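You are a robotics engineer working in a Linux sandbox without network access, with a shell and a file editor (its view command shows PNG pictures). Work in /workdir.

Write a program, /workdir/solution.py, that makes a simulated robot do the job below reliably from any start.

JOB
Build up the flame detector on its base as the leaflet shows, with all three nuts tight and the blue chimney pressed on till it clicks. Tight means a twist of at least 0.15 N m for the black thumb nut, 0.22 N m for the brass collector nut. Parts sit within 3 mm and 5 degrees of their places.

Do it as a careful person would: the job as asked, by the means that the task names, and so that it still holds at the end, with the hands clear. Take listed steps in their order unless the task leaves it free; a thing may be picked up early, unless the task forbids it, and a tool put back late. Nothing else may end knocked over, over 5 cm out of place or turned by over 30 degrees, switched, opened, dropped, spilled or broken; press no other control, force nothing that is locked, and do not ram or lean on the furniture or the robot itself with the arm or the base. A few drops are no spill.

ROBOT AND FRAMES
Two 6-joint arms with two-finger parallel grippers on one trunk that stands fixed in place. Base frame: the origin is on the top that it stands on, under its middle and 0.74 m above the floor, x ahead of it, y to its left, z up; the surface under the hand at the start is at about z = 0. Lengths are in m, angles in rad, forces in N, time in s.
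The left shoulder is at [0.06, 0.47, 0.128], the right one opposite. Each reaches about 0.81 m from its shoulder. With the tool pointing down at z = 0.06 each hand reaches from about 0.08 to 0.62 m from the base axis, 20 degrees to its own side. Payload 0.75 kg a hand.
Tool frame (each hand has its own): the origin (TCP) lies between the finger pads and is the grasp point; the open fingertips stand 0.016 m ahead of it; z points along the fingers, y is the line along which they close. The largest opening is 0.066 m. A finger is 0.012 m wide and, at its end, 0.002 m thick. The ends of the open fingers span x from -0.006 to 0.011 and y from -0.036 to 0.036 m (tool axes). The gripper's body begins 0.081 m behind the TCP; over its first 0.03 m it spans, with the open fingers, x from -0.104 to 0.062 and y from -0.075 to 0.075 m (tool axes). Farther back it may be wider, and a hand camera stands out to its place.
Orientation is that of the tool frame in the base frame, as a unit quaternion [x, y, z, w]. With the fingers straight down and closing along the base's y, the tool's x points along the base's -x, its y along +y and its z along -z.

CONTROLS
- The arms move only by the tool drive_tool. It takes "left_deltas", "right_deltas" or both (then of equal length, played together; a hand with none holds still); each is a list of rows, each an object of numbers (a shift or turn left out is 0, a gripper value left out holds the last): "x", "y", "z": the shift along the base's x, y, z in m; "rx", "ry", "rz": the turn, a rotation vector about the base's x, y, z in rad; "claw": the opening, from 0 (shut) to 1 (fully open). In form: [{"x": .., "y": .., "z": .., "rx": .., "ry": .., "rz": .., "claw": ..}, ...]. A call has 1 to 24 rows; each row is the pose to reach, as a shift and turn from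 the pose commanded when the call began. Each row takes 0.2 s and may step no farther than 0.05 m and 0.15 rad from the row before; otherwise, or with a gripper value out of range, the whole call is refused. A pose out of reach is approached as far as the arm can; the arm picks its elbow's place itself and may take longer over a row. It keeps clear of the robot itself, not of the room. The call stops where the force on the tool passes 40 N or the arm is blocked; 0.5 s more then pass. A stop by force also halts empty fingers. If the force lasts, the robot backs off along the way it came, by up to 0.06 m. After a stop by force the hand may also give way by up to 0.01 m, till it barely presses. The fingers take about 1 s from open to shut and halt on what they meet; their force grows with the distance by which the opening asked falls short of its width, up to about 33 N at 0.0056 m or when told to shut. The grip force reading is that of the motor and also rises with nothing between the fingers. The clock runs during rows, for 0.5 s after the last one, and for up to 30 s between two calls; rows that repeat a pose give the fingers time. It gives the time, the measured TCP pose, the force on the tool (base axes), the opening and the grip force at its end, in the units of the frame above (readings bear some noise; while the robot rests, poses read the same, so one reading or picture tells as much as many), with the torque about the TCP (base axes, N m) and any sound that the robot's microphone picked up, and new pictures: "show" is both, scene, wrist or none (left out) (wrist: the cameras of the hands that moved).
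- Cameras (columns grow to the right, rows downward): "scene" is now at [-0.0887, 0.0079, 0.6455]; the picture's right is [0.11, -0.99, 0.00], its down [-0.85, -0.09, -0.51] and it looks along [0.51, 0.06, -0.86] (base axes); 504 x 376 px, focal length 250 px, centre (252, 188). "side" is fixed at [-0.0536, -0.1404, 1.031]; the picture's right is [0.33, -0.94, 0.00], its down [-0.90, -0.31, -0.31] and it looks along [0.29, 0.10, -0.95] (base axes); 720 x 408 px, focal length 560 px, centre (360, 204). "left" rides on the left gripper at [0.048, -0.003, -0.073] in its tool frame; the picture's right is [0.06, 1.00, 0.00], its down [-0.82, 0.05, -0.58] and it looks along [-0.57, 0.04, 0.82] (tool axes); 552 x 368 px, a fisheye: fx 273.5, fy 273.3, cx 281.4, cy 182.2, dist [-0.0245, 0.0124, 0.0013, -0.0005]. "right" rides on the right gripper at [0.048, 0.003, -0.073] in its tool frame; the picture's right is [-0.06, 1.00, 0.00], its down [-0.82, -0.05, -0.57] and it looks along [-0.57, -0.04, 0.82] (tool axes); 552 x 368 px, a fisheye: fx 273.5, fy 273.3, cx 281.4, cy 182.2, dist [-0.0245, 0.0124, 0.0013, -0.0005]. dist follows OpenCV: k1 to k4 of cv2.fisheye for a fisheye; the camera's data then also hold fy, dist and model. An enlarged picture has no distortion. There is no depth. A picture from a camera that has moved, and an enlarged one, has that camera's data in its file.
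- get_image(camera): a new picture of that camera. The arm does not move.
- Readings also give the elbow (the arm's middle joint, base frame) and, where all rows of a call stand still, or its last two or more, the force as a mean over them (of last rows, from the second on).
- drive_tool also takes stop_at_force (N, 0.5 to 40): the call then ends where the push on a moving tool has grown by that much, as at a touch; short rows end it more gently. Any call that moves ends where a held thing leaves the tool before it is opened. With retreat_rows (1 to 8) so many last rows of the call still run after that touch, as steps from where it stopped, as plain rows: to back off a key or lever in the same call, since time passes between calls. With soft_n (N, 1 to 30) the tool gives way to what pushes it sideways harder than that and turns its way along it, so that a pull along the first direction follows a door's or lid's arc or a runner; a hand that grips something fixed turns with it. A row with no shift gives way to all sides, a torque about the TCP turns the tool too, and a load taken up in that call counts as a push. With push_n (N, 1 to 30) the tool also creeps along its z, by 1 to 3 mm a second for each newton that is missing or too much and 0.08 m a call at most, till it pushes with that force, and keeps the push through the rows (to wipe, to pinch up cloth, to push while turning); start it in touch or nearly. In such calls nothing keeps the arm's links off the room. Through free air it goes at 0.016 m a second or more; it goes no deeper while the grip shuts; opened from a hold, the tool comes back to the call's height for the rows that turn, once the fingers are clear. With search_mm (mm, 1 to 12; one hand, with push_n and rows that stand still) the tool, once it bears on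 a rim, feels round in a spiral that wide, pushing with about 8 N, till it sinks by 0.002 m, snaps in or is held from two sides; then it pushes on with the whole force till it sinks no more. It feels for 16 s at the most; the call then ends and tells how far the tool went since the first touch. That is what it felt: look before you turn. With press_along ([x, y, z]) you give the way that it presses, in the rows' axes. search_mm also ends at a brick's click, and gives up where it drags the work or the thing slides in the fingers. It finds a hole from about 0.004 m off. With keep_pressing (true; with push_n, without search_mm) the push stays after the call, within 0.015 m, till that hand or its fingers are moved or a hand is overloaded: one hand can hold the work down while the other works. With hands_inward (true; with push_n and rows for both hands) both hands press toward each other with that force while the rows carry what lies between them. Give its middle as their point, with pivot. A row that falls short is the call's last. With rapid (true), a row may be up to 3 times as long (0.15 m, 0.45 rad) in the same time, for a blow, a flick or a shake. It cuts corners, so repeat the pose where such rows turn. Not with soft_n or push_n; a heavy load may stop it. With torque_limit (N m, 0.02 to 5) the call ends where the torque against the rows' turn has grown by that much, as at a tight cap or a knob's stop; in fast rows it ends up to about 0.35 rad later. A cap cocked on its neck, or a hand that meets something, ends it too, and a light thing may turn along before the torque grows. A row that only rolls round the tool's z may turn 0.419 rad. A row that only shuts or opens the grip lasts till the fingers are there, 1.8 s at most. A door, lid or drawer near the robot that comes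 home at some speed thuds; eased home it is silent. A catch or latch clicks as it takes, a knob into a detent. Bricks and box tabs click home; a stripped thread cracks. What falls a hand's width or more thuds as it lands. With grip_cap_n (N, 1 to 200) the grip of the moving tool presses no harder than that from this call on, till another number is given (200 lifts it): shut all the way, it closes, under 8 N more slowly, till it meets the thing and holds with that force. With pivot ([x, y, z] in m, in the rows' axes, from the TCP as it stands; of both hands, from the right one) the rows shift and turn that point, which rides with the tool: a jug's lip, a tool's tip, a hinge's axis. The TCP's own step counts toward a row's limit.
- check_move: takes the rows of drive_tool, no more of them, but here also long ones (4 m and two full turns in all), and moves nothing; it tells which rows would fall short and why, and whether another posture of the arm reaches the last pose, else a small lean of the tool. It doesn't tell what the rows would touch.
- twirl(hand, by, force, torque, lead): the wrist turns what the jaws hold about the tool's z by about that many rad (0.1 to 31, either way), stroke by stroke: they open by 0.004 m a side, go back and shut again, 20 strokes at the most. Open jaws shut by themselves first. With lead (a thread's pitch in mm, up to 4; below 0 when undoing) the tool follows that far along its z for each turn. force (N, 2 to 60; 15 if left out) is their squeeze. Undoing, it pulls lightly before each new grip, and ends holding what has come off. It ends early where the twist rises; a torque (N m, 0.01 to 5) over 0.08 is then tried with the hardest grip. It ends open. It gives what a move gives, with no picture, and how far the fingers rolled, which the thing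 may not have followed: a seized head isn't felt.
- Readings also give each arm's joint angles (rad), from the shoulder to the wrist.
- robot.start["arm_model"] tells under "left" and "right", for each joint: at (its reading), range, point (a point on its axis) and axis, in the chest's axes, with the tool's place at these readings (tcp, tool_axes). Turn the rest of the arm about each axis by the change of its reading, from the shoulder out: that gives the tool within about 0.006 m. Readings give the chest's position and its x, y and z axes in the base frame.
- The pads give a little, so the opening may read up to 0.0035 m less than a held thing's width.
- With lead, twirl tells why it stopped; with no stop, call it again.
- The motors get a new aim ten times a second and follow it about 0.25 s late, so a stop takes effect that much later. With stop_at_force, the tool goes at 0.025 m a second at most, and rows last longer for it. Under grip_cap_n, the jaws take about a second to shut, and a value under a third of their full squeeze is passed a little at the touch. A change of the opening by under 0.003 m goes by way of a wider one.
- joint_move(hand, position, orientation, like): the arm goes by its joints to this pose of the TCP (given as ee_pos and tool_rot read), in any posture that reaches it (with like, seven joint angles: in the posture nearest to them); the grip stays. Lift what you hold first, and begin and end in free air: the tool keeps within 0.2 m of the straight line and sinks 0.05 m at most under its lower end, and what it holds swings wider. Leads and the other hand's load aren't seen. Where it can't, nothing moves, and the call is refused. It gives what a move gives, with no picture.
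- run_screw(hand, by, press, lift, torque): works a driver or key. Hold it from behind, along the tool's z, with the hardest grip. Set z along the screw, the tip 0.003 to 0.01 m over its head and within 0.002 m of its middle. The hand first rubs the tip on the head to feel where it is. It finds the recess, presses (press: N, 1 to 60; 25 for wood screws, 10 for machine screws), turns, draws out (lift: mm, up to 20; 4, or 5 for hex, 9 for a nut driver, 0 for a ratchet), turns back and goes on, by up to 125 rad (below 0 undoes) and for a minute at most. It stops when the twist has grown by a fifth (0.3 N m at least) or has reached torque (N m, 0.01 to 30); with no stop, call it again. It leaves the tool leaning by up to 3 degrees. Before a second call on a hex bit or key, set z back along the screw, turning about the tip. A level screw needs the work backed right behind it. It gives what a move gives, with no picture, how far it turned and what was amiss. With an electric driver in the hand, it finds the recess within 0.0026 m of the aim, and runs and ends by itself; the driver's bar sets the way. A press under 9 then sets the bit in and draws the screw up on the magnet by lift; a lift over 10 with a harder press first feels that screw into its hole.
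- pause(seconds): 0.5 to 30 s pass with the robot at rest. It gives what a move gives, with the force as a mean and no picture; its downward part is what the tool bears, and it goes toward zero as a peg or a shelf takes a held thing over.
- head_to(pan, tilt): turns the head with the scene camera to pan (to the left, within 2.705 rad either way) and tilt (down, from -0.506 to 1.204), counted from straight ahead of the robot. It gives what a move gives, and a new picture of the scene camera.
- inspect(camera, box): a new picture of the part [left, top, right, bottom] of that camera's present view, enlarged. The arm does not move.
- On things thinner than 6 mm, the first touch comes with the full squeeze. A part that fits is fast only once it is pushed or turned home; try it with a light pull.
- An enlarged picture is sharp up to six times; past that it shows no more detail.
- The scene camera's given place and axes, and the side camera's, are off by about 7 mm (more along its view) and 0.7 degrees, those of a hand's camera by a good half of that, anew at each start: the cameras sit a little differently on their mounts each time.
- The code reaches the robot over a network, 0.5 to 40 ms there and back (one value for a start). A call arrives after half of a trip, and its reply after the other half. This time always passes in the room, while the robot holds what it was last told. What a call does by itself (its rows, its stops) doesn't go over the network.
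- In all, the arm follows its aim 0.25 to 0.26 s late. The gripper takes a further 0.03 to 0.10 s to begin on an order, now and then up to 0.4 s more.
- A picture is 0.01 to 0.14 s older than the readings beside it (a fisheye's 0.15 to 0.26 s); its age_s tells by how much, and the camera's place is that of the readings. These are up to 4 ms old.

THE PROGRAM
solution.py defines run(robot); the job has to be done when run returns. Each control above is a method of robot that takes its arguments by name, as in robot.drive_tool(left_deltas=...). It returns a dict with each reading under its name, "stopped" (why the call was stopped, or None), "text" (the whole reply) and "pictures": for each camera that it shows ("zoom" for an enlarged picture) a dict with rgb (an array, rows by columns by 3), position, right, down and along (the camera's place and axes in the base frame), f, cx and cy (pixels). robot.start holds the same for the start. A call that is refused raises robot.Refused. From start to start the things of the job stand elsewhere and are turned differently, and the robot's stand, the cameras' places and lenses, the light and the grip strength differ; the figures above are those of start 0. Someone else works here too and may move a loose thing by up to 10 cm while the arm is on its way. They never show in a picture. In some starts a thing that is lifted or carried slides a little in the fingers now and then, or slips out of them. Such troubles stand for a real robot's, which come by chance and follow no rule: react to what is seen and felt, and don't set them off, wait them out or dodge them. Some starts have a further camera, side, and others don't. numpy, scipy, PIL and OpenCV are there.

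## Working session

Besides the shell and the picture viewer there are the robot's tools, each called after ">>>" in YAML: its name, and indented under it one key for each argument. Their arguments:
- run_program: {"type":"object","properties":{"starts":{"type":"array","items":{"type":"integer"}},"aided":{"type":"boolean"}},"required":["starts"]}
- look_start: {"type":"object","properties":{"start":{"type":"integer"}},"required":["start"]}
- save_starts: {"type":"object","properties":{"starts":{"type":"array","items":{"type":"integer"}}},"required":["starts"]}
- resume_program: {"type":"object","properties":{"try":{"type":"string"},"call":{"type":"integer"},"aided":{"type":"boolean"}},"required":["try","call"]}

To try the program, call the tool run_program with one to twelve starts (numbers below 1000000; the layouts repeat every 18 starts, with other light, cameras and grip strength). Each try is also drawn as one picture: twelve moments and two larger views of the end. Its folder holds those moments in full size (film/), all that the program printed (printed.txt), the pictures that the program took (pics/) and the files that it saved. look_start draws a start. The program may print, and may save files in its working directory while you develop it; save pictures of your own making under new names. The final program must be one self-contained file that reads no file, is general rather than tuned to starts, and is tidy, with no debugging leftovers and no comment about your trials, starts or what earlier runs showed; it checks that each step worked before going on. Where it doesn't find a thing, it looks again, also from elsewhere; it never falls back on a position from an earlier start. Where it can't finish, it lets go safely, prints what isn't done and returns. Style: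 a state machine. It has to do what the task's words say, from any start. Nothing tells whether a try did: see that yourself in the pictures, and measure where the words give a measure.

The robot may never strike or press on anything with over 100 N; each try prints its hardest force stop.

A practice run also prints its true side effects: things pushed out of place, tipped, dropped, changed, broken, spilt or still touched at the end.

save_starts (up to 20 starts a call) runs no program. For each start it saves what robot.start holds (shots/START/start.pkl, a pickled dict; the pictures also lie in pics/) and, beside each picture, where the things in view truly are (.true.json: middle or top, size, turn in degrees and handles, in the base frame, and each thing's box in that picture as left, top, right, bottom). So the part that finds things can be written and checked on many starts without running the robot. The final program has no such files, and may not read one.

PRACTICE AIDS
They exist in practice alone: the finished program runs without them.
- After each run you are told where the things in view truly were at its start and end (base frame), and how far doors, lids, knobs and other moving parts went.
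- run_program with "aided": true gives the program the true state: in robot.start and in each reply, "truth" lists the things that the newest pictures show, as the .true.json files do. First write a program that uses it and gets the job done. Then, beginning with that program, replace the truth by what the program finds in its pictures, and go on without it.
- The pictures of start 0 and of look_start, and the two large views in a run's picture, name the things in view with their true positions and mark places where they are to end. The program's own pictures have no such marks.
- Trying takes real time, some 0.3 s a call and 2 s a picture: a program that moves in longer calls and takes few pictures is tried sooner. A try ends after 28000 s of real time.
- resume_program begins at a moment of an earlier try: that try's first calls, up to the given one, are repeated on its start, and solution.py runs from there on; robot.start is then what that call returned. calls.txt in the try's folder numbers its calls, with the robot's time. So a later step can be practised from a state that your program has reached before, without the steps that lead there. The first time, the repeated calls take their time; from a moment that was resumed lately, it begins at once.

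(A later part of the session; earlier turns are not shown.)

```bash
cd /workdir && cat src/c_vision.py src/d_arm.py
```

```text
# ---------------------------------------------------------------------------
# Fitting solids to the edges in a picture
# ---------------------------------------------------------------------------

FAINT, SHARP = 0.07, 0.12
EDGE_NOISE = 1.5


def camera_pose(picture):
    axes = np.column_stack([picture["right"], picture["down"], picture["along"]])
    return pose(picture["position"], Rotation.from_matrix(axes).as_matrix())


class View:
    """An enlarged (pinhole) picture with the pose of its camera."""

    def __init__(self, picture, T):
        self.T, self.f, self.rgb = T, picture["f"], picture["rgb"]
        self.centre = np.array([picture["cx"], picture["cy"]]) - 0.5
        self.size = np.array(self.rgb.shape[1::-1])
        self.light = np.log(self.rgb.astype(np.float32) + 30)
        self.cache = {}

    def placed(self, T):
        """The same picture with its camera at another pose."""
        view = copy(self)
        view.T = T
        return view

    @property
    def eye(self):
        return self.T[:3, 3]

    def project(self, points):
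        local = apply(inv(self.T), points)
        return self.centre + self.f * local[..., :2] / np.maximum(local[..., 2:], 1e-3)

    def ray(self, pixel):
        return self.T[:3, :3] @ np.r_[(np.asarray(pixel) - self.centre) / self.f, 1]

    def depth(self, point):
        return (point - self.eye) @ self.T[:3, 2]

    def on_level(self, pixel, z):
        ray = self.ray(pixel)
        return self.eye + ray * (z - self.eye[2]) / ray[2]

    def coloured(self, colour):
        """Where the picture has this colour."""
        if "tones" not in self.cache:
            red, green, blue = cv2.split(cv2.blur(self.light, (3, 3)))
            brightness = (red + green + blue) / 3
            self.cache["tones"] = np.dstack([brightness - np.median(brightness), red - green, green - blue])
        return cv2.inRange(self.cache["tones"], *np.transpose(colour).astype(float)) > 0

    def covered(self, body, T, grow=0):
        """Where the body stands in the picture, grown by so many pixels."""
        eye, mask = apply(inv(T), self.eye), np.zeros(self.size[::-1], np.uint8)
        pixels = self.project(apply(T, body.corners))
        low, high = np.clip([pixels.min(0) - 3, pixels.max(0) + 3], 0, self.size).astype(int)
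        if (high - low).min() > 2:
            count = np.minimum((high - low) // 2, 110)
            spots = grid(*[low[k] - 0.5 + (np.arange(count[k]) + 0.5) * (high - low)[k] / count[k] for k in (0, 1)])
            rays = np.c_[(spots - self.centre) / self.f, np.ones(len(spots))]
            hit = body.hides(apply(inv(T) @ self.T, 1.2 * rays), eye).reshape(count[::-1])
            mask[low[1]:high[1], low[0]:high[0]] = cv2.resize(hit.astype(np.uint8), tuple(high - low))
        return cv2.dilate(mask, np.ones((2 * grow + 1,) * 2)) > 0

    def slopes(self, blur, keep=True):
        """Brightness slopes along columns and rows, scaled so that a step reads as its height."""
        if blur in self.cache:
            return self.cache[blur]
        soft = cv2.GaussianBlur(self.light, (0, 0), blur)
        slopes = [cv2.Sobel(soft, cv2.CV_32F, *d, scale=np.hypot(blur, 1.0) * 2.5 / 8) for d in ((1, 0), (0, 1))]
        if keep:
            self.cache[blur] = slopes
        return slopes

    def sharp(self):
        gx, gy = self.slopes(0.8)
        return (gx * gx + gy * gy).mean(2) > SHARP ** 2

    def directions(self, shrink):
        """Edge directions as doubled angles, near unit length on any clear edge."""
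        if ("directions", shrink) not in self.cache:
            gx, gy = self.slopes(max(0.8, 0.45 * shrink), keep=False)
            field = np.dstack([(gx * gx - gy * gy).mean(2), (2 * gx * gy).mean(2)])
            field /= (gx * gx + gy * gy).mean(2)[..., None] + FAINT ** 2
            if shrink > 1:
                rows, columns = self.size[::-1] // shrink * shrink
                field = cv2.resize(field[:rows, :columns], None, fx=1 / shrink, fy=1 / shrink,
                                   interpolation=cv2.INTER_AREA)
            self.cache["directions", shrink] = field
        return self.cache["directions", shrink]


def outline(view, body, T, screens=(), step=5.0, clip=True):
    """The body's visible edge points: their places, pixels and normals in the picture."""
    eye = apply(inv(T), view.eye)
    points, directions = body.edges(eye, step * max(view.depth(T[:3, 3]), 0.03) / view.f)
    seen = ~body.hides(points, eye)
    points, directions = apply(T, points[seen]), directions[seen] @ T[:3, :3].T
    pixels = view.project(points)
    along = view.project(points + 1e-5 * directions) - pixels
    stretch = np.linalg.norm(along, axis=1)
    seen = stretch > 0.15 * 1e-5 * view.f / view.depth(T[:3, 3])
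    if clip:
        seen &= ((pixels > 2) & (pixels < view.size - 3)).all(1)
    for other, U in screens:
        back = inv(U)
        seen &= ~other.hides(apply(back, points), apply(back, view.eye))
    normals = np.c_[along[:, 1], -along[:, 0]][seen] / stretch[seen, None]
    return points[seen], pixels[seen], normals


def sample(image, pixels):
    pixels = pixels.astype(np.float32)
    return cv2.remap(image, pixels[..., 0], pixels[..., 1], cv2.INTER_LINEAR, borderMode=cv2.BORDER_REPLICATE)


def nearest_edges(view, pixels, normals, reach):
    """Along each normal, the offset (px) of the most likely edge, and how clear it is (0 to 1)."""
    stride = 0.5 if reach <= 3 else 1.0
    offsets = np.arange(-reach - stride, reach + 1.5 * stride, stride)
    spots = pixels[:, None] + offsets[None, :, None] * normals[:, None]
    gx, gy = [sample(g, spots) for g in view.slopes(0.8 if reach <= 4 else 1.5)]
    nx, ny = normals[:, None, None, 0], normals[:, None, None, 1]
    across, along = ((gx * nx + gy * ny) ** 2).mean(2), ((gy * nx - gx * ny) ** 2).mean(2)
    clear = np.maximum(across - 3 * along, 0) / (across + FAINT ** 2)
    height = np.sqrt(across)
    before, middle, after = height[:, :-2], height[:, 1:-1], height[:, 2:]
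    merit = ((middle >= before) & (middle > after)) * clear[:, 1:-1] * middle ** 0.25
    merit *= np.exp(-0.5 * (offsets[1:-1] / (0.6 * reach)) ** 2)
    pick = np.arange(len(pixels)), merit.argmax(1)
    bend = np.minimum(before[pick] - 2 * middle[pick] + after[pick], -1e-6)
    offset = offsets[1:-1][pick[1]] + stride * np.clip(0.5 * (before[pick] - after[pick]) / bend, -0.5, 0.5)
    return offset, clear[:, 1:-1][pick] * (merit[pick] > 0)


def pixel_shifts(view, points, normals):
    """How far each edge point's pixel moves along its normal as the point moves (px per m)."""
    local = apply(inv(view.T), points)
    slope = np.c_[normals, -(normals * local[:, :2]).sum(1) / local[:, 2]] * (view.f / local[:, 2:])
    return slope @ view.T[:3, :3].T


class Fit:
    """A pose, the share of the body's outline that was found there, and how many edge points that outline has."""

    def __init__(self, T, support=0.0, count=1000):
        self.T, self.support, self.count = T, support, count


class Belief:
    """How far a body may be from its expected pose: standard deviations, along these axes, of the place of one of
    its points and of its turn."""

    def __init__(self, shift, turn, axes=np.eye(3), point=np.zeros(3)):
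        self.point = point
        self.scale = np.kron(np.eye(2), axes.T) / np.r_[np.broadcast_to(shift, 3), np.broadcast_to(turn, 3)][:, None]

    def stiffness(self, T):
        lever = np.block([[np.eye(3), np.cross(T[:3, :3] @ self.point, np.eye(3))], [np.zeros((3, 3)), np.eye(3)]])
        return lever.T @ self.scale.T @ self.scale @ lever


def edge_rows(view, body, T, screens, reach):
    """For the body's edge points: the places, how their pixels move with them, and the nearest edges."""
    points, pixels, normals = outline(view, body, T, screens)
    if not len(points):
        return points, points, np.zeros(0), np.zeros(0)
    return points, pixel_shifts(view, points, normals), *nearest_edges(view, pixels, normals, reach)


def moving(points, shifts, T):
    """How the pixels move with a step of this pose."""
    return np.c_[shifts, np.cross(points - T[:3, 3], shifts)]


def robust_step(J, offset, clear, stiffness, pull, reach):
    """The step that best explains the offsets, and how well each edge point agrees with it."""
    step = np.zeros(len(pull))
    for scale in np.array([1, 0.5, 0.3, 0.3]) * reach:
        weight = clear / (1 + ((offset - J @ step) / scale) ** 2) ** 2 / (EDGE_NOISE * max(1, reach / 4)) ** 2
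        step = np.linalg.solve(J.T @ (weight[:, None] * J) + stiffness, J.T @ (weight * offset) + pull)
    return step, clear * np.exp(-0.5 * (offset - J @ step) ** 2)


def fit(views, body, T, belief, screens=(), reaches=(10, 6, 4, 3, 2, 2), expected=None):
    """Draws the body's pose onto the edges in the views, held to the expected pose by the belief."""
    expected = T if expected is None else expected
    stiffness, support = belief.stiffness(expected), 0.0
    for reach in reaches:
        points, shifts, offset, clear = map(np.concatenate, zip(*[edge_rows(view, body, T, screens, reach)
                                                                  for view in views]))
        if len(points) < 12:
            return Fit(T)
        step, agreed = robust_step(moving(points, shifts, T), offset, clear, stiffness,
                                   stiffness @ gap(T, expected), reach)
        T, support = nudged(T, step), agreed.mean()
    return Fit(T, support, len(points))


def fit_pair(own, watching, bodies, poses, beliefs, screens, reaches):
    """Fits two bodies at once in the views of two cameras. The third pose carries the watching camera, whose place is
    known only roughly. Gives a fit for each pose; the last one has the support of both bodies."""
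    expected, mounts = poses, [inv(poses[2]) @ view.T for view in watching]
    stiffness = block_diag(*[belief.stiffness(T) for belief, T in zip(beliefs, expected)])
    for reach in reaches:
        rows = []
        for view in own + [view.placed(poses[2] @ mount) for view, mount in zip(watching, mounts)]:
            for k in (0, 1):
                points, shifts, offset, clear = edge_rows(view, bodies[k], poses[k],
                                                          [*screens, (bodies[1 - k], poses[1 - k])], reach)
                J = np.zeros((len(points), 18))
                J[:, 6 * k:6 * k + 6] = moving(points, shifts, poses[k])
                J[:, 12:] = -moving(points, shifts, poses[2]) * (view not in own)
                rows.append((J, offset, clear, np.full(len(points), k)))
        J, offset, clear, owner = map(np.concatenate, zip(*rows))
        step, agreed = robust_step(J, offset, clear, stiffness,
                                   stiffness @ np.concatenate([gap(*pair) for pair in zip(poses, expected)]), reach)
        poses = [nudged(T, part) for T, part in zip(poses, step.reshape(3, 6))]
    return [Fit(T, agreed[which].sum() / max(which.sum(), 30)) for T, which in zip(poses, (owner == 0, owner == 1, owner >= 0))]


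def firmness(view, body, T, screens=()):
    """The support that the body's outline has in its weakest direction: straight edges alone give little."""
    _, pixels, normals = outline(view, body, T, screens, 2.5)
    if len(pixels) < 12:
        return 0.0
    offset, clear = nearest_edges(view, pixels, normals, 2)
    facing = (normals @ np.array([level(a / 2)[:2] for a in all_round(8)]).T) ** 4
    return ((clear * np.exp(-0.5 * offset ** 2)) @ facing / (facing.sum(0) + 1)).min()


def best(fits):
    """The fit with the most edges found beyond those that chance would give."""
    return max(fits, key=lambda found: (found.support - 0.15) * found.count)


def slide(view, body, T, radius, screens=(), peaks=1):
    """Slides the body's outline over the picture, up to radius (m) sideways.
    Gives the best places as (score, pose)."""
    _, pixels, normals = outline(view, body, T, screens, clip=False)
    if len(pixels) < 12:
        return []
    depth = view.depth(T[:3, 3])
    shrink = int(np.clip(np.ptp(pixels, axis=0).max() / 45, 1, 6))
    field = view.directions(shrink)
    reach = int(radius * view.f / depth / shrink) + 1
    cells = np.round((pixels + 0.5) / shrink - 0.5).astype(int)
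    low, high = cells.min(0), cells.max(0) + 1
    if (high - low).max() > 600:
        return []
    stencil = np.zeros((*(high - low)[::-1], 2), np.float32)
    doubled = np.c_[normals[:, 0] ** 2 - normals[:, 1] ** 2, 2 * normals[:, 0] * normals[:, 1]]
    np.add.at(stencil, (cells[:, 1] - low[1], cells[:, 0] - low[0]), doubled / len(cells))
    window = cv2.warpAffine(field, np.c_[np.eye(2), reach - low], tuple(high - low + 2 * reach),
                            flags=cv2.INTER_NEAREST)
    scores = cv2.matchTemplate(window, stencil, cv2.TM_CCORR)
    found = []
    for _ in range(peaks):
        _, score, _, place = cv2.minMaxLoc(scores)
        cv2.circle(scores, place, max(3, int((high - low).min() / 5)), -1, -1)
        pixel = view.project(T[:3, 3]) + (np.array(place) - reach) * shrink
        ray, old = view.ray(pixel), T[:3, 3] - view.eye
        found.append((score, pose(view.eye + unit(ray) * np.linalg.norm(old), T[:3, :3])))
    return found


def locate(view, body, guesses, radius, belief, screens=(), peaks=2, keep=5, adjust=lambda T: T):
    """Finds a body from rough guesses of its pose: slides each, then fits the best few."""
    hits = sorted((hit for T in guesses for hit in slide(view, body, T, radius, screens, peaks)),
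                  key=lambda hit: -hit[0])
    fits = []
    for start in [adjust(T) for _, T in hits[:keep]]:
        rough = fit([view], body, start, belief, screens, (12, 8, 6, 4, 3))
        fits.append(fit([view], body, rough.T, belief, screens, (3, 2, 2), start))
    return best(fits + [Fit(guesses[0])])


def nearer_and_farther(view, T, shares=(0.93, 1.0, 1.07)):
    return [pose(view.eye + share * (T[:3, 3] - view.eye), T[:3, :3]) for share in shares]


# ---------------------------------------------------------------------------
# An arm with its gripper and hand camera
# ---------------------------------------------------------------------------

FULL_OPENING = 66 * MM
FINGERTIP = 16 * MM
DOWN = np.diag([-1.0, 1.0, -1.0])
ROW_NAMES = ("x", "y", "z", "rx", "ry", "rz")
JOINT_RANGES = np.array([(-2.9, 2.9), (-1.5, 1.35), (0.4, 2.75), (-1.7, 1.7), (0.25, 2.1), (-2.9, 2.9)])
JOINT_PLAY = np.array([0.022, 0.045, 0.025, 0.025, 0.025, 0.03])
SHOULDER_PLAY = np.array([0, 0.028, 0, 0, 0, 0])
SLACK = 15 * MM
STRIDE = 30 * MM
ROLL_STIFFNESS = 6.8

# Sections of a finger in the tool frame (mm): z, least and greatest x, inner and outer y from the pad.
FINGER = np.array([(16, -1.6, 8.4, 0, 1.6), (-10, -10.8, 13.5, 2.5, 13.3), (-50, -25, 22, 6, 32), (-81, -25, 22, 6, 32)])


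def fingers(opening):
    """Both fingers in the tool frame: their ends with edges, the rest as a screen."""
    solids = []
    for side in (-1, 1):
        end, middle, root = [[(x, side * (y + opening / 2 / MM), z) for y in (y0, y1) for x in (x1, x0)]
                             for z, x0, x1, y0, y1 in FINGER[:3]]
        solids += [Hull(end + middle, [(0, 1), (0, 2), (1, 5), (2, 6)]), Hull(middle + root)]
    return Body(*solids)


@lru_cache(None)
def hand_points(opening):
    """Points on the gripper's outside, in the tool frame."""
    points = [grid(np.linspace(-104, 62, 12), np.linspace(-75, 75, 11), [-81]),
              grid(np.linspace(-104, 62, 7), np.linspace(-75, 75, 7), [-115]),
              grid([35, 48, 62], [-20, 0, 20], [-68]), grid([-45, 0, 45], [-45, 0, 45], [-150, -200])]
    for z in (16, 13, 10, 6, 2, -3, -10, -18, -28, -39, -52, -66):
        x0, x1, y0, y1 = [np.interp(-z, -FINGER[:, 0], FINGER[:, k]) for k in range(1, 5)]
        across = np.linspace(y0, y1, 3) + opening / 2 / MM
        points.append(grid(np.linspace(x0, x1, 5), np.r_[across, -across], [z]))
    return np.vstack(points) * MM


class Setback(Exception):
    """A step cannot go on as it was begun."""


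class Arm:
    """Poses are those of the true tool: the joint readings corrected by the estimated offsets."""

    def __init__(self, robot, side):
        self.robot, self.side = robot, side
        model = robot.start["arm_model"][side]
        shoulder, elbow, wrist, tcp = np.array([model["point"][k] for k in (1, 3, 5)] + [model["tcp"]])
        self.shoulder = shoulder + robot.start["chest position"]
        self.lengths = np.linalg.norm([elbow - shoulder, wrist - elbow, tcp - wrist], axis=1)
        self.offsets, self.clicked = np.zeros(6), False
        self.note(robot.start)
        self.command = self.forward(self.q)
        self.lens = robot.start["pictures"][side]
        self.mount = inv(self.tool) @ camera_pose(self.lens)

    def forward(self, q):
        upper, fore = about_z(q[0]) @ about_y(q[1]), about_z(q[0]) @ about_y(q[1] + q[2])
        R = fore @ about_z(q[3]) @ about_y(q[4]) @ about_z(q[5])
        return pose(self.shoulder + np.array([upper[:, 2], fore[:, 2], R[:, 2]]).T @ self.lengths, R)

    def joints(self, T):
        upper, fore, hand = self.lengths
        w = T[:3, 3] - hand * T[:3, 2] - self.shoulder
        bend = np.arccos(np.clip((w @ w - upper ** 2 - fore ** 2) / (2 * upper * fore), -1, 1))
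        lean = np.arctan2(np.hypot(w[0], w[1]), w[2]) - np.arctan2(fore * np.sin(bend), upper + fore * np.cos(bend))
        R = (about_z(heading(w)) @ about_y(lean + bend)).T @ T[:3, :3]
        return np.array([heading(w), lean, bend, heading(R[:, 2]), np.arctan2(np.hypot(R[0, 2], R[1, 2]), R[2, 2]),
                         np.arctan2(R[2, 1], -R[2, 0])])

    def leeway(self, q):
        """How far (rad) this posture keeps the joints from the ends of their useful ranges."""
        return min((q - self.offsets - JOINT_RANGES[:, 0]).min(), (JOINT_RANGES[:, 1] - q + self.offsets).min())

    def outward(self, point):
        return heading(point - self.shoulder)

    def note(self, reply):
        def reading(name):
            return reply[f"{self.side}_{name}"]
        self.q = self.joints(pose(reading("ee_pos"), Rotation.from_quat(reading("tool_rot")).as_matrix()))
        self.opening, self.squeeze = reading("grip_width"), reading("grip_force")
        self.joint_angles = reading("joint angles")
        self.force, self.torque = np.array(reading("contact_force")), np.array(reading("ft_torque"))

    @property
    def tool(self):
        return self.forward(self.q + self.offsets)

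    def drive(self, steps, openings=None, **options):
        """One call of rows: steps from the present pose, with one opening for all or one for each."""
        rows = [dict(zip(ROW_NAMES, map(float, step))) for step in steps]
        if openings is not None:
            claws = np.broadcast_to(np.clip(np.array(openings) / FULL_OPENING, 0, 1), len(rows))
            rows = [dict(row, claw=float(claw)) for row, claw in zip(rows, claws)]
        reply = self.robot.drive_tool(**{f"{self.side}_deltas": rows}, **options)
        self.note(reply)
        self.command = nudged(self.command, steps[-1])
        if reply["stopped"] or length(gap(self.command, self.forward(self.q))[3:]) > 6 * DEG:
            self.command = self.forward(self.q)
        self.clicked |= "snap" in reply["text"] or "click" in reply["text"]
        if reply["stopped"] and "left the tool" in reply["stopped"]:
            raise Setback("the part slipped out of the fingers")
        return reply

    def line(self, start, goal, pace=STRIDE):
        """Postures along a straight line, with the wrist turning the way its joints allow."""
        q0, q1, shift = self.joints(start), self.joints(goal), (goal - start)[:3, 3]
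        count = int(length(shift) / pace) + 1
        while True:
            poses = [pose(start[:3, 3] + share * shift, self.forward(q0 + share * (q1 - q0))[:3, :3])
                     for share in np.linspace(0, 1, count + 1)]
            if max(length(gap(a, b)[3:]) for a, b in zip(poses, poses[1:])) < 0.12:
                return [self.joints(T) for T in poses[1:]]
            count += 1 + count // 5

    def through(self, poses):
        """Postures from here through these poses, with a short rest at each."""
        postures = []
        for start, goal in zip([self.tool, *poses], poses):
            postures += self.line(start, goal) + [self.joints(goal)]
        return postures

    def play(self, postures, opening=None):
        """Moves through free air along these postures, in as many calls as it takes."""
        while postures:
            count = len(postures) % 22 or 22
            batch = self.line(self.tool, self.forward(postures[0]), 45 * MM) + postures[1:count]
            origin, postures = self.forward(self.q), batch[24:] + postures[count:]
            reply = self.drive([gap(origin, self.forward(q - self.offsets)) for q in batch[:24]], opening)
            if reply["stopped"]:
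                raise Setback(f"the {self.side} arm was stopped on its way")

    def run_up(self, goal):
        """The joint offsets from which every joint meets the goal as it will go on moving on the way down."""
        onward = self.joints(shifted(goal, -2 * MM * Z)) - self.joints(goal)
        moves = np.abs(onward) > 2e-4
        return -np.where(moves, np.sign(onward), 0.8) * np.maximum(np.abs(onward) * 8, JOINT_PLAY)

    def approach(self, goal, via=(), straight=0.0, opening=None):
        """Comes down to the goal, the last stretch straight, with the friction and play of all joints taken up."""
        above = shifted(goal, straight * Z)
        q, back = self.joints(above), self.run_up(above)
        if straight and not via:
            via = [shifted(self.tool, (straight + SLACK) * Z)]
        postures = self.through([*via, self.forward(q + back)]) + [q + share * back for share in (0.7, 0.4, 0.15)]
        self.play(postures + self.line(above, goal, 8 * MM) + [self.joints(goal)] * 2, opening)

    def settle(self, goal, within, tries, straight=0.0, point=np.zeros(3)):
        """Repeats the approach until this point of the tool rests at its goal; each try allows a little more.
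        A small miss is partly chance, so only a part of it is made up for."""
        for attempt in range(tries):
            step = gap(self.tool, goal)
            self.approach(nudged(self.tool, step * (0.6 if length(step[:3]) < 2.5 * MM else 1)), straight=straight)
            miss = apply(goal, point) - apply(self.tool, point)
            if length(miss[:2]) < within * (1 + 0.15 * attempt) and abs(miss[2]) < 2.5 * MM \
                    and length(gap(self.tool, goal)[3:]) < 1.2 * DEG:
                return
        if length(miss[:2]) > 3 * MM or abs(miss[2]) > 6 * MM:
            raise Setback(f"the {self.side} hand does not get to its place")

    def push(self, shift, force):
        """Moves straight on by this shift, or until the hand meets this force."""
        count = int(np.clip(length(shift) / MM, 2, 22))
        steps = [np.r_[shift * min(k, count) / count, 0, 0, 0] for k in range(1, count + 2)]
        return self.drive(steps, stop_at_force=force)

    def rise(self, height, way=Z):
        """Lifts the hand straight. The shoulder takes up its play first, or the other joints would swing the hand."""
        origin = self.forward(self.q)
        shares = np.linspace(0, 1, min(int(height / (8 * MM)) + 2, 22))
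        postures = [self.joints(shifted(origin, way * height * share)) - SHOULDER_PLAY for share in (*shares, 1)]
        self.drive([gap(origin, self.forward(q)) for q in postures])

    def pin_command(self):
        """Commands the pose that is read. A stop leaves the command unknown, and a roll must be about its very axis."""
        T = self.forward(self.q)
        with suppress(self.robot.Refused):
            self.note(self.robot.joint_move(hand=self.side, position=T[:3, 3].tolist(), like=list(self.joint_angles),
                                            orientation=Rotation.from_matrix(T[:3, :3]).as_quat().tolist()))
            self.command = T

    def roll(self, strokes, force=200, sink=0.0):
        """Rolls the wrist alone. For each (opening, angle from here) the fingers are set, then the hand rolls there.
        Gives the twist against a forward roll at the end, from the motors' torque and from the wrist's lag."""
        axis, here, steps, openings = self.command[:3, 2], 0.0, [], []
        for opening, turn in strokes:
            turns = np.linspace(here, turn, int(np.ceil(abs(turn - here) / 0.41)) + 1)
            steps += [np.r_[axis * sink * (len(steps) + k > 0), axis * a] for k, a in enumerate(turns)]
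            openings += [opening] * len(turns)
            here = turn
        if self.drive(steps + steps[-1:] * 2, openings + openings[-1:] * 2, grip_cap_n=force)["stopped"]:
            raise Setback("the hand was stopped while it turned")
        return 0.35 * -self.torque @ axis + 0.65 * ROLL_STIFFNESS * (self.joints(self.command) - self.q)[5]

    def grip(self, opening, force=200):
        self.drive(np.zeros((2, 6)), opening, grip_cap_n=force)

    def look(self, points, margin):
        """An enlarged picture of the hand camera round these points."""
        camera = self.tool @ self.mount
        local = apply(inv(camera), points)
        off_axis = np.arctan2(np.hypot(local[:, 0], local[:, 1]), local[:, 2])
        bent = off_axis * np.polyval([*self.lens["dist"][::-1], 1], off_axis ** 2)
        pixels = self.lens["f"] * (bent / np.hypot(local[:, 0], local[:, 1]))[:, None] * local[:, :2]
        pixels += self.lens["cx"], self.lens["cy"]
        margin *= self.lens["f"] / np.linalg.norm(local, axis=1).mean()
        size = np.array(self.lens["rgb"].shape[1::-1])
        low, high = np.clip(pixels.min(0) - margin, 0, size), np.clip(pixels.max(0) + margin, 0, size)
        half = np.clip((high - low) / 2, 35, 180)
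        centre = np.clip((low + high) / 2, half, size - half)
        reply = self.robot.inspect(camera=self.side, box=[int(v) for v in (*(centre - half), *(centre + half))])
        return View(reply["pictures"]["zoom"], camera)

    def hand(self, opening=None):
        return fingers(self.opening if opening is None else opening), self.tool

    def find_fingers(self):
        """Corrects the camera's place on the hand by where it sees the fingertips."""
        body, T = self.hand()
        view = self.look(apply(T, grid([-0.02, 0.015], [-0.6 * self.opening, 0.6 * self.opening], [0.01])), 8 * MM)
        found = locate(view, body, nearer_and_farther(view, T, (0.9, 0.95, 1, 1.05, 1.1)), 14 * MM,
                       Belief(6 * MM, 0.1 * DEG), peaks=1)
        if found.support > 0.6:
            self.mount = inv(found.T) @ view.T
        return found.support > 0.6
```

```bash
cd /workdir && cat src/e_plan.py
```

```text
# ---------------------------------------------------------------------------
# What stands on the table, and planning the hands' poses among it
# ---------------------------------------------------------------------------

ROOMY = 8 * MM
NOTHING = (np.inf, None)
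SIGHTS = grid([-0.008, 0.008], [-0.008, 0.008], [0.0, 0.015])


class Backdrop:
    """What stands behind the work, known by the line where it begins on the table: it is taken to be both a wall as
    high as the tub and a board that leans back like the leaflet."""

    def __init__(self, ys=(0.0,), xs=(1.0,)):
        self.ys, self.xs, self.corners = ys, xs, grid([0.3, 1], [-0.7, 0.7], [0])

    def distance(self, points):
        beyond, z = points[:, 0] - np.interp(points[:, 1], self.ys, self.xs), points[:, 2]
        wall = np.maximum(-beyond, z - 78 * MM)
        board = np.maximum(z * np.sin(27 * DEG) - beyond * np.cos(27 * DEG), z - 0.27)
        return np.minimum(wall, board)

    def hides(self, points, eye):
        """Whether the lines of sight to these points meet the table behind where it begins."""
        ground = eye + (points - eye) * eye[2] / np.maximum(eye[2] - points[:, 2:], 1e-3)
        return ground[:, 0] > np.interp(ground[:, 1], self.ys, self.xs) - 3 * MM


class World:
    def __init__(self, arms):
        self.base, self.fitted, self.loose, self.boards, self.backdrop = None, [], [], [], Backdrop()
        self.robot = [(POLE, np.eye(4))] + [(ARM_FOOT, pose([*arm.shoulder[:2], 0])) for arm in arms]

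    def assembly(self):
        """The base with what is fitted to it, in the base's frame."""
        return Body(*BASE.members, *[(thing.kind.body, thing.T) for thing in self.fitted])

    def missing(self, kind):
        """How many parts of a kind are neither fitted nor known to lie about."""
        return sum(step.kind is kind for step in STEPS) - sum(thing.kind is kind for thing in self.fitted + self.loose)

    def fixtures(self):
        return self.boards + ([(self.assembly(), self.base)] if self.base is not None else [])

    def ground(self, point):
        """The height of what a part at this place would lie on."""
        column = grid([point[0]], [point[1]], np.arange(52.5, 0, -1) * MM)
        inside = np.zeros(len(column), bool)
        for body, T in self.fixtures():
            if length(T[:2, 3] - point[:2]) < 0.14:
                inside |= body.distance(apply(inv(T), column)) < 0
        return column[inside, 2].max(initial=-0.5 * MM) + 0.5 * MM

    def met(self, eye, ray, height):
        """The point on a line of sight that is this high over what lies beneath it."""
        point = eye + ray * (height - eye[2]) / ray[2]
        return point + ray * self.ground(point) / ray[2]

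    def hovering(self, kind, T):
        """How far a part at this pose is above what lies beneath its lowest side."""
        points = apply(T, kind.points)
        lowest = points[:, 2].min()
        return lowest - self.ground(points[points[:, 2] < lowest + 2 * MM].mean(0))

    def rested(self, kind, T, eye):
        """The pose moved along the line of sight until the part lies on something."""
        for _ in range(2):
            ray = apply(T, kind.middle) - eye
            T = shifted(T, -ray * self.hovering(kind, T) / ray[2])
        return T

    def spare(self, points, margins, without=None):
        """The least room that these points have beyond their margins."""
        least = min(ROOMY, (np.minimum(points[:, 2], self.backdrop.distance(points)) - margins).min())
        solids = [(body, T, T[:2, 3], 0.14) for body, T in self.robot + self.fixtures()]
        solids += [(thing.kind.body, thing.T, thing.middle[:2], thing.kind.radius)
                   for thing in self.loose if thing is not without]
        for body, T, centre, radius in solids:
            near = np.hypot(*(points[:, :2] - centre).T) < radius + margins + ROOMY
            if body is not POLE:
                near &= points[:, 2] < 0.19
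            if near.any():
                least = min(least, (body.distance(apply(inv(T), points[near])) - margins[near]).min())
        return least

    def room(self, T, opening, without=None, load=np.zeros((0, 3))):
        """The room that a hand has at this pose, with these points of a load in the tool frame."""
        points = np.vstack([hand_points(round(opening, 3)), load])
        return self.spare(apply(T, points), MM + 0.06 * np.linalg.norm(points - FINGERTIP * Z, axis=1), without)


def cramp(room):
    """The cost of having only this much room."""
    return np.inf if room < -3.5 * MM else (max(0, 5 * MM - room) / (4 * MM)) ** 2


def strain(arm, T):
    """The cost of a tool pose: near the joints' limits, leaning, or with the camera looking from low down."""
    q = arm.joints(T)
    leeway, lean = arm.leeway(q), np.arccos(np.clip(-T[2, 2], -1, 1))
    if leeway < 0.08:
        return np.inf
    sight = T[2, :3] @ [0.45, 0, -0.89]
    return 5 * max(0, 0.35 - leeway) + (lean / 0.7) ** 2 + 0.04 * q[5] ** 2 + 3 * max(0, 0.5 - sight)


def cheapest(options, further, patience=np.inf):
    """Of (cost, option) pairs, the best (cost, result) once further(option) has given more cost and the result."""
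    winner = NOTHING
    for tried, (cost, option) in enumerate(sorted(options, key=lambda pair: pair[0])):
        if cost >= winner[0] or (tried > patience and winner is not NOTHING):
            break
        more, result = further(option)
        if cost + more < winner[0]:
            winner = cost + more, result
    return winner


def hold_of(kind, turn, lean, depth):
    """The part's pose in the tool frame for a grasp turned about the part's axis and leaning from it."""
    return inv(pose(kind.waist, about_z(turn) @ about_y(lean) @ DOWN) @ pose([-kind.aside, 0, depth - FINGERTIP]))


def squeezed(kind, held):
    """The pose in the tool frame that a part takes up once the pads press on it."""
    across = heading(held[1, :3])
    R = swing(held[:3, :3] @ level(across + kind.off_flat(across)), Y) @ held[:3, :3]
    return pose(apply(held, kind.waist) * [1, 0, 1] - R @ kind.waist, R)


def fitting(kind, target, held, like):
    """The tool pose that brings a held part to the target; a round part keeps the tool turned much as like is."""
    if kind.keyed:
        return target @ inv(held)
    R = like[:3, :3] @ held[:3, :3]
    return pose(target[:3, 3], swing(R[:, 2], target[:3, 2]) @ R) @ inv(held)


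def on_table(kind, R):
    """The pose of a part that is turned so and touches the table, with its middle over the origin."""
    T = pose(-R @ kind.middle, R)
    return shifted(T, -apply(T, kind.points)[:, 2].min() * Z)


def layings(kind, held):
    """Ways to lay a held part on the table, upright or on its side, as (cost, tool pose, the part's pose at rest).
    A squat part may be let go short of that pose and falls the rest of the way."""
    rests = [(0, np.eye(3))]
    if not kind.keyed and not kind.two_ended:
        rests += [(8, about_y(np.pi / 2) @ about_z(side * np.pi / 2 - heading(held[1, :3]))) for side in (1, -1)]
    for cost, R in rests:
        pointing = R @ held[2, :3]
        for short in np.array([0, 15, 28] if kind.radius < kind.width else [0]) * DEG:
            T = on_table(kind, rot(unit(np.cross(pointing, -Z)) * min(short, angle(pointing, -Z))) @ R) @ inv(held)
            if apply(T, hand_points(round(kind.width + 8 * MM, 3)))[:, 2].min() > -MM:
                yield cost + 4 * short, T, on_table(kind, R)


def nearly_from_the_top(arm, held):
    return (0, None) if angle(held[:3, 2], -Z) < 62 * DEG else NOTHING


class Grasp:
    """A way to take a part: the arm, the part's pose in its tool, the opening, and the way in from above."""

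    def __init__(self, arm, thing, held, opening):
        self.arm, self.held, self.opening = arm, held, min(opening, FULL_OPENING)
        T = thing.T @ inv(held)
        self.up = unit(Z - T[:3, 1] * T[2, 1])
        self.rise = (thing.points @ self.up).max() - (apply(T, hand_points(0)[-360:]) @ self.up).min() + 4 * MM

    def tool(self, T, above=0.0):
        return shifted(T @ inv(self.held), self.up * above)


class Planner:
    def __init__(self, world, arms):
        self.world, self.arms = world, arms

    def seating(self, arm, step, held, without=None):
        """The best tool pose for letting a held part go on the assembly, with the place in the camera's sight."""
        target, assembly = self.world.base @ step.raised(step.let_go), self.world.assembly()
        poses = [target @ pose(R=about_z(turn)) @ inv(held) for turn in all_round(1 if step.kind.keyed else 24)]

        def further(T):
            above = shifted(T, (step.clear - step.let_go + 25 * MM) * Z)
            if arm.leeway(arm.joints(above)) < 0:
                return NOTHING
            eye = apply(inv(self.world.base) @ T, arm.mount[:3, 3])
            blind = assembly.hides(apply(step.raised(step.entry), SIGHTS), eye).mean()
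            return cramp(self.world.room(T, step.kind.width + 8 * MM, without)) + 5 * blind, T
        return cheapest([(1.5 * strain(arm, T), T) for T in poses], further)

    def spots(self, thing):
        """Free places on the table, near the base, for putting a part down."""
        places = grid(np.arange(0.09, 0.4, 0.02), np.arange(-0.3, 0.31, 0.02), [0.02])
        places = places[np.argsort(np.linalg.norm(places - self.world.base[:3, 3], axis=1))]
        ring = np.array([level(a) * share for a in all_round(12) for share in (0.5, 1)]) * (thing.kind.radius + 0.02)
        found = []
        for place in places:
            points = place + ring - 12 * MM * Z
            if len(found) < 10 and all(length(place - other) > 0.05 for other in found) \
                    and self.world.spare(points, np.zeros(len(points)), thing) > 2 * MM:
                found.append(place)
        return found

    def resting(self, arm, step, thing, held, spots, known):
        """The best pose at which to let a held part go on the table, so that it is easier to fit from there."""
        options = []
        for cost, T, rest in layings(thing.kind, held):
            for number, spot in enumerate(spots):
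                for turn in all_round(12):
                    there = pose(spot * [1, 1, 0], about_z(turn))
                    key = number, turn if thing.kind.keyed or rest[2, 2] < 0.5 else None
                    options.append((cost + strain(arm, there @ T), (there @ T, key, there @ rest)))

        def further(option):
            T, key, rest = option
            cost = cramp(self.world.room(T, thing.kind.width + 8 * MM, thing))
            if cost < np.inf and key not in known:
                laid = Thing(thing.kind, rest)
                known[key] = (self.direct(step, laid, thing) if rest[2, 2] > 0.5 else
                              self.grasping(laid, nearly_from_the_top, thing))[0]
            return (cost + known[key], T) if cost < np.inf else NOTHING
        return cheapest(options, further, patience=25)

    def parting(self, arm, thing, held):
        """A pose for laying a held part on the table just as it hangs."""
        options = []
        for spot in self.spots(thing):
            for turn in all_round(12):
                T = pose(spot, about_z(turn) @ arm.tool[:3, :3])
                T = shifted(T, -apply(T, np.vstack([apply(held, thing.kind.points), hand_points(0)]))[:, 2].min() * Z)
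                options.append((min(50, strain(arm, T)), T))
        return cheapest(options, lambda T: (min(20, cramp(self.world.room(T, arm.opening + 8 * MM))), T))[1]

    def grasping(self, thing, onward, without):
        """The best grasp, counting the cost of going on with it: onward(arm, held)."""
        kind = thing.kind
        hovering = self.world.hovering(kind, thing.T)
        T = shifted(thing.T, -hovering * Z) if abs(hovering) < 4 * MM else thing.T
        start = heading(T[2, :3]) if abs(T[2, 2]) < 0.97 and not len(kind.flats) else 0.0
        options, known = [], {}
        for turn in start + all_round(24):
            off_flat = abs(kind.off_flat(turn + np.pi / 2))
            slope = abs(T[2, :3] @ level(turn + np.pi / 2))
            if off_flat > (0.01 if kind.keyed else 1) or slope > 0.7:
                continue
            for lean in np.array([0, 12, 24, 36, 48, 60, 75, 90, 110, 130, 150]) * DEG:
                for signed in {lean, -lean}:
                    for depth in kind.depths:
                        held = hold_of(kind, turn, signed, depth)
                        tool = T @ inv(held)
                        cost = 0.3 * lean + 2 * off_flat + 6 * slope + 1.5 * (kind.depths[0] / depth - 1)
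                        key = signed, depth, turn if kind.keyed else 0
                        if tool[2, 2] < -0.4:
                            options += [(cost + strain(arm, tool), (arm, held, key)) for arm in self.arms]

        def further(option):
            arm, held, key = option
            if kind.body.distance(apply(inv(held), hand_points(round(kind.width + 3 * MM, 3)))).min() < 0.4 * MM:
                return NOTHING
            choices = []
            for narrow, play in enumerate((15 * MM, 9 * MM)):
                grasp = Grasp(arm, Thing(kind, T), held, kind.width + play)
                choices.append((cramp(self.world.room(grasp.tool(T), grasp.opening, without)) + 0.5 * narrow, grasp))
            cost, grasp = min(choices, key=lambda pair: pair[0])
            above = grasp.tool(T, grasp.rise)
            q = arm.joints(above) + arm.run_up(above)
            if cost == np.inf or arm.leeway(q) < 0:
                return NOTHING
            cost += min(3, cramp(self.world.room(arm.forward(q), grasp.opening, without)))
            if (arm, key) not in known:
                known[arm, key] = onward(arm, held)[0]
            return cost + known[arm, key], grasp
        return cheapest(options, further)

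    def direct(self, step, thing, without):
        return self.grasping(thing, lambda arm, held: self.seating(arm, step, held, without), without)

    def plan(self, step, thing):
        """The best grasp for fitting a part, or failing that for moving it to where it can be fitted from."""
        cost, grasp = self.direct(step, thing, thing)
        if thing.kind.two_ended and thing.T[2, 2] < 0.3:
            turned = Thing(thing.kind, thing.T @ thing.kind.end_over_end)
            if self.direct(step, turned, thing)[0] < cost:
                thing.T, (cost, grasp) = turned.T, self.direct(step, turned, thing)
        if grasp is None:
            spots, known = self.spots(thing), {}
            cost, grasp = self.grasping(thing, lambda arm, held: self.resting(arm, step, thing, held, spots, known),
                                        thing)
        if grasp is None:
            cost, grasp = self.grasping(thing, lambda arm, held: (30, None), thing)
        return cost, grasp

    def turning(self, step):
        """The arm, its tool's pose in the base's frame and the angle through which it can roll from there, for taking
        a part on its seat from straight above."""
        kind, options = step.kind, []
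        for arm in self.arms:
            outward = arm.outward(self.world.base[:3, 3]) - heading(self.world.base[:3, 0])
            poses = [step.seat @ inv(hold_of(kind, outward + turn, 0, kind.depths[0] + MM))
                     for turn in np.arange(150, -151, -5) * DEG]
            costs = np.array([strain(arm, self.world.base @ T) + min(9, cramp(
                self.world.room(self.world.base @ T, kind.width + 7 * MM) + 2 * MM)) for T in poses])
            for count in range(6, 31, 2) if step.twist else (0,):
                options += [(costs[k:k + count + 1].max() + (20 / count if count else 0), (arm, poses[k], count * 5 * DEG))
                            for k in range(len(poses) - count)]
        return min(options, key=lambda pair: pair[0])[1]

    def viewpoint(self, arms, point, distance, turn=0.0, least_lean=0.0):
        """The best arm and pose for looking at a point from this far beyond the tool, turned from the plain view."""
        options = []
        for arm in arms:
            for lean in least_lean + np.array([0, 15, 30]) * DEG:
                for aside in wrap(all_round(12)):
                    R = about_z(arm.outward(point)) @ about_y(-lean) @ about_z(turn + aside) @ DOWN
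                    for back in (0, 0.03, 0.06):
                        T = pose(point - R @ [-0.01, 0, distance + back], R)
                        options.append((strain(arm, T) + abs(aside) + 20 * back, (arm, T)))
        return cheapest(options, lambda option: (cramp(self.world.room(option[1], 0.05) - 3 * MM), option))

    def route(self, arm, goal, opening, load):
        """Poses through which the hand gets over to above the goal, no higher than it must."""
        start = arm.tool
        halfway = arm.forward((arm.joints(start) + arm.joints(goal)) / 2)
        hanging = max((np.vstack([hand_points(0), load]) @ -T[2, :3]).max() for T in (start, goal))
        options = []
        for height in hanging + np.arange(0.06, 0.23, 0.02):
            ends = [shifted(T, max(0, height - T[2, 3]) * Z) for T in (start, goal)]
            detour = pose([0.21, (start[1, 3] + goal[1, 3]) / 2, max(T[2, 3] for T in ends)], halfway[:3, :3])
            options += [(10 * height, ends), (10 * height + 1, [ends[0], detour, ends[1]])]

        def further(poses):
            postures = [arm.joints(poses[0])] + [q for a, b in zip(poses, poses[1:]) for q in arm.line(a, b)]
            room = min(self.world.room(arm.forward(q), opening, None, load) for q in postures)
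            return ((ROOMY - room) / (2 * MM)) ** 2 + 30 * max(0, -min(map(arm.leeway, postures))), poses
        return [shifted(T, SLACK * Z) for T in cheapest(options, further)[1]]
```

```bash
cd /workdir && cat src/f_scene.py
```

```text
# ---------------------------------------------------------------------------
# Finding the things on the table
# ---------------------------------------------------------------------------

TABLE = grid([-0.03, 0.58], [-0.54, 0.54], [0.0])
WORK_AREA = grid([-0.02, 0.46], [-0.48, 0.48], [0, 0.05])
WITHIN_REACH = Prism(rectangle(-20, 550, -490, 490), -1, 0)
CELL = 0.75 * MM
TILE = np.array([126, 94])
PLAIN_FIRST = GASKET, BRASS_NUT, CHIMNEY, HOUSING, INSULATOR, THUMB_NUT, TUBE, JET
LIKELY, SEEN, SURE = 0.2, 0.3, 0.5
ON_THE_TABLE = Belief([0.01, 0.01, MM], np.array([0.2, 0.2, 4]) * DEG)


def overhead(pictures, T):
    """Pictures from one place, joined in the first one's light and redrawn as if the camera looked straight down.
    T is the first picture's pose."""
    eye, size = T[:3, 3], tuple((np.ptp(TABLE, axis=0)[1::-1] / CELL).astype(int))
    centre = (TABLE.max(0) - eye)[1::-1] / CELL
    down, rgb = pose(eye, np.column_stack([-Y, -X, -Z])), None

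    def lens(f, cx, cy):
        return np.array([[f, 0, cx - 0.5], [0, f, cy - 0.5], [0, 0, 1]])
    for picture in pictures:
        turn = (inv(T @ inv(camera_pose(pictures[0])) @ camera_pose(picture)) @ down)[:3, :3]
        H = lens(picture["f"], picture["cx"], picture["cy"]) @ turn @ np.linalg.inv(lens(eye[2] / CELL, *centre))
        drawn = cv2.warpPerspective(picture["rgb"].astype(np.float32), H, size, borderValue=[np.nan] * 3,
                                    flags=cv2.INTER_LINEAR | cv2.WARP_INVERSE_MAP)
        if rgb is None:
            rgb = first = drawn
        else:
            gain = np.nanmedian((first[::4, ::4] + 1) / (drawn[::4, ::4] + 1), axis=(0, 1))
            rgb = np.where(np.isnan(drawn), rgb, drawn * gain)
    rgb = np.where(np.isnan(rgb), np.nanmedian(rgb[::8, ::8], axis=(0, 1)), rgb).clip(0, 255).astype(np.uint8)
    return View(dict(rgb=rgb, f=eye[2] / CELL, cx=centre[0], cy=centre[1]), down)


def grown(mask, pixels):
    disc = cv2.getStructuringElement(cv2.MORPH_ELLIPSE, (2 * abs(pixels) + 1,) * 2)
    return (cv2.dilate if pixels > 0 else cv2.erode)(mask.astype(np.uint8), disc) > 0


def like_most_of(view, area):
    """Where the picture has the colour of most of this area, as (in light or in shadow, in light)."""
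    colour = np.log(cv2.blur(view.rgb, (3, 3)).astype(np.float32) + 4)
    difference = colour - np.median(colour[area][::7], axis=0)
    brighter = difference.mean(2)
    alike = (np.ptp(difference, axis=2) < 0.13) & (brighter < 0.22)
    return alike, alike & (brighter > -0.2)


def hidden_by(view, screens, grow=0):
    return np.any([view.covered(body, T, grow) for body, T in screens], 0)


def foreground(view, world, screens, behind):
    """Where the picture shows something other than the table, the fixtures and soft shadows."""
    scale = view.f / view.depth(view.on_level(view.size / 2, 0.02)) * MM
    sharp, rims = view.sharp(), np.zeros_like(behind)
    known = hidden_by(view, [*world.robot, *screens, (world.assembly(), world.base),
                             *[(Body(body.members[1]), T) for body, T in world.boards]], int(2 * scale))
    boards = [view.covered(BOARD, T) for _, T in world.boards]
    table, lit = like_most_of(view, ~np.any([known, behind, *boards], 0))
    for board, (_, T) in zip(boards, world.boards):
        if (board & ~known).sum() > 200:
            outer, inner = grown(board, int(3 * scale)), grown(board, -int(3 * scale))
            own, own_lit = like_most_of(view, board & ~known)
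            label = view.covered(BOARD_LABEL, T) & grown(view.coloured(WHITE), int(3 * scale))
            table, lit = (table & ~inner) | (own & outer) | label, (lit & ~inner) | (own_lit & outer)
            rims |= view.covered(BOARD_RIM, T, int(2 * scale)) | label
    textured = grown(grown(sharp & ~known & ~rims, int(5 * scale)), -int(5 * scale))
    other = ~known & (~table | (textured & ~lit))
    thick = grown(grown(other, -int(3 * scale)), int(7 * scale))
    return grown(grown(other & (thick | ~grown(known, int(5 * scale)) & ~grown(rims, int(2 * scale))), -1), 1)


def shows(view, kind, found, hand):
    """Whether a fit has found its part. The gasket's outline is much like the block's, so its colour must show too."""
    if kind is not GASKET:
        return found.support > SEEN
    inside = view.covered(kind.body, found.T) & ~view.covered(*hand)
    return found.support > SEEN and (view.coloured(kind.colour) & inside).sum() > 0.55 * inside.sum()


def candidates(view, world, kind, unexplained, behind, screens, count, belief):
    """Fits of a kind of part at the places where the picture has most of its colour, the likeliest first."""
    size = int(1.3 * kind.radius * view.f / view.depth(view.on_level(view.size / 2, 0.02))) | 1
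    pixels = (unexplained & view.coloured(kind.colour)).astype(np.float32)
    heat = cv2.GaussianBlur(pixels * (grown(view.sharp(), size // 8) & ~behind), (0, 0), size / 3)
    found = []
    for _ in range(count):
        _, warmth, _, pixel = cv2.minMaxLoc(heat)
        if warmth < 0.04:
            break
        cv2.circle(heat, pixel, size * 4 // 5, 0, -1)
        middle = world.met(view.eye, view.ray(pixel), kind.middle[2])
        fitted = locate(view, kind.body, kind.ways_to_lie(middle, 12), 0.7 * kind.radius, belief, screens, 1, 6,
                        lambda T: world.rested(kind, T, view.eye))
        inside = view.covered(kind.body, fitted.T)
        fitted.support = (fitted.support + 2 * firmness(view, kind.body, fitted.T, screens)) / 3
        fitted.support *= min(1.0, pixels[inside].sum() / max(0.45 * inside.sum(), 1))
        found.append(fitted)
    return sorted(found, key=lambda fitted: -fitted.support)


class Scene:
    """Surveys the table with the head's camera."""

    def __init__(self, robot, world):
        self.robot, self.world, self.doubted = robot, world, []
        self.pictures, self.view, self.correction = [], None, np.eye(4)

    def photograph(self):
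        whole = self.robot.head_to(pan=0.0, tilt=1.08)["pictures"]["scene"]
        view = View(whole, camera_pose(whole))
        pixels = view.project(WORK_AREA)
        low, high = np.clip([pixels.min(0), pixels.max(0)], 0, view.size)
        counts = np.ceil((high - low - 8) / (TILE - 8)).astype(int)
        corners = grid(*[np.linspace(low[k], high[k] - TILE[k], counts[k]) for k in (0, 1)])
        boxes = [[int(v) for v in (*corner, *(corner + TILE))] for corner in corners]
        self.pictures = [whole] + [self.robot.inspect(camera="scene", box=box)["pictures"]["zoom"] for box in boxes]
        self.redraw()

    def redraw(self):
        self.view = overhead(self.pictures, self.correction @ camera_pose(self.pictures[0]))

    def correct(self, change):
        """Moves the camera by this change, then by what the base and the robot's own feet say of its pose."""
        world = self.world
        self.correction = change @ self.correction
        self.redraw()
        landmarks = Body((world.assembly(), world.base), *[(Body(body.members[0]), T) for body, T in world.robot[1:]])
        belief = Belief(np.array([3, 3, 7]) * MM, 0.6 * DEG, point=world.base[:3, 3])
        found = fit([self.view], landmarks, np.eye(4), belief, world.robot[1:], (16, 12, 8, 6, 4, 3))
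        self.correction = inv(found.T) @ self.correction
        self.redraw()

    def find_base(self, view, screens=()):
        body = self.world.assembly()
        guesses = [pose([0.23, 0, BASE_FEET], about_z(a)) for a in np.arange(-28, 29, 4) * DEG]
        found = locate(view, body, guesses, 0.16, ON_THE_TABLE, screens,
                       adjust=lambda T: pose(view.on_level(view.project(T[:3, 3]), BASE_FEET), T[:3, :3]))
        return levelled(found.T, BASE_FEET) if found.support > SEEN else None

    def find_boards(self, view):
        boards = []
        for body, side in ((HOUSING_BOARD, 1), (COLLECTOR_BOARD, -1)):
            place = self.world.base[:3, 3] * [1, 1, 0] + side * 0.26 * Y
            guesses = [pose(place, about_z(a)) for a in np.arange(-15, 16, 3) * DEG]
            found = locate(view, body, guesses, 0.07, ON_THE_TABLE,
                           adjust=lambda T: pose(view.on_level(view.project(T[:3, 3]), 0), T[:3, :3]))
            if found.support > 0.25:
                boards.append((body, levelled(found.T, 0)))
        return boards

    def find_backdrop(self, view, free):
        """Follows each column of the view from behind the work down to where the table shows."""
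        first, last = [int(view.project(np.array([x, 0, 0]))[1]) for x in (0.55, self.world.base[0, 3] + 0.12)]
        shows = grown(free, -3)[first:last]
        rows = np.where(shows.any(0), shows.argmax(0), last - first).astype(np.float32)
        rows = first + cv2.dilate(median_filter(rows, 61)[None], np.ones((1, 25)))[0]
        points = np.array([view.on_level((column, rows[column]), 0) for column in range(len(rows) - 1, 0, -8)])
        self.world.backdrop = Backdrop(points[:, 1], points[:, 0])

    def find_parts(self, view, kinds, screens=(), caught=False):
        """Adds to the loose parts those of these kinds that the view shows: on the table, or caught on the assembly.
        Gives where they are in the picture."""
        world, taken = self.world, np.zeros(view.size[::-1], bool)
        behind = view.covered(world.backdrop, np.eye(4)) | ~view.covered(WITHIN_REACH, np.eye(4))
        unexplained = foreground(view, world, [*screens, *[(thing.kind.body, thing.T) for thing in world.loose]], behind)
        if caught:
            unexplained |= view.covered(world.assembly(), world.base, 8) & ~hidden_by(view, screens)
            screens = [*screens, (world.assembly(), world.base)]
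        others = self.doubted + [Thing(thing.kind, world.base @ thing.T) for thing in world.fitted]
        for kind in [kind for kind in kinds if world.missing(kind)]:
            belief = Belief(np.array([5, 5, 8 if caught else 2]) * MM, (15 if caught else 8) * DEG, point=kind.middle)
            count = 2 * world.missing(kind) + 5
            for found in candidates(view, world, kind, unexplained & ~taken, behind, screens, count, belief):
                thing = Thing(kind, kind.upright(found.T), caught)
                apart = all(length(thing.middle - other.middle) > 14 * MM
                            for other in world.loose + [other for other in others if other.kind is kind])
                sunk = caught and world.hovering(kind, found.T) < -5 * MM
                if apart and not sunk and world.missing(kind) and found.support > (SEEN if caught else LIKELY):
                    world.loose.append(thing)
                    taken |= view.covered(kind.body, found.T, 4)
        return taken

    def study(self, kinds):
        """Finds the boards, the backdrop and the loose parts of these kinds."""
        world, view = self.world, self.view
        table = like_most_of(view, np.ones(view.size[::-1], bool))[0]
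        world.boards, world.loose = self.find_boards(view), []
        self.find_backdrop(view, table)
        if kinds:
            self.find_backdrop(view, table | self.find_parts(view, kinds))
        view.cache.clear()
```

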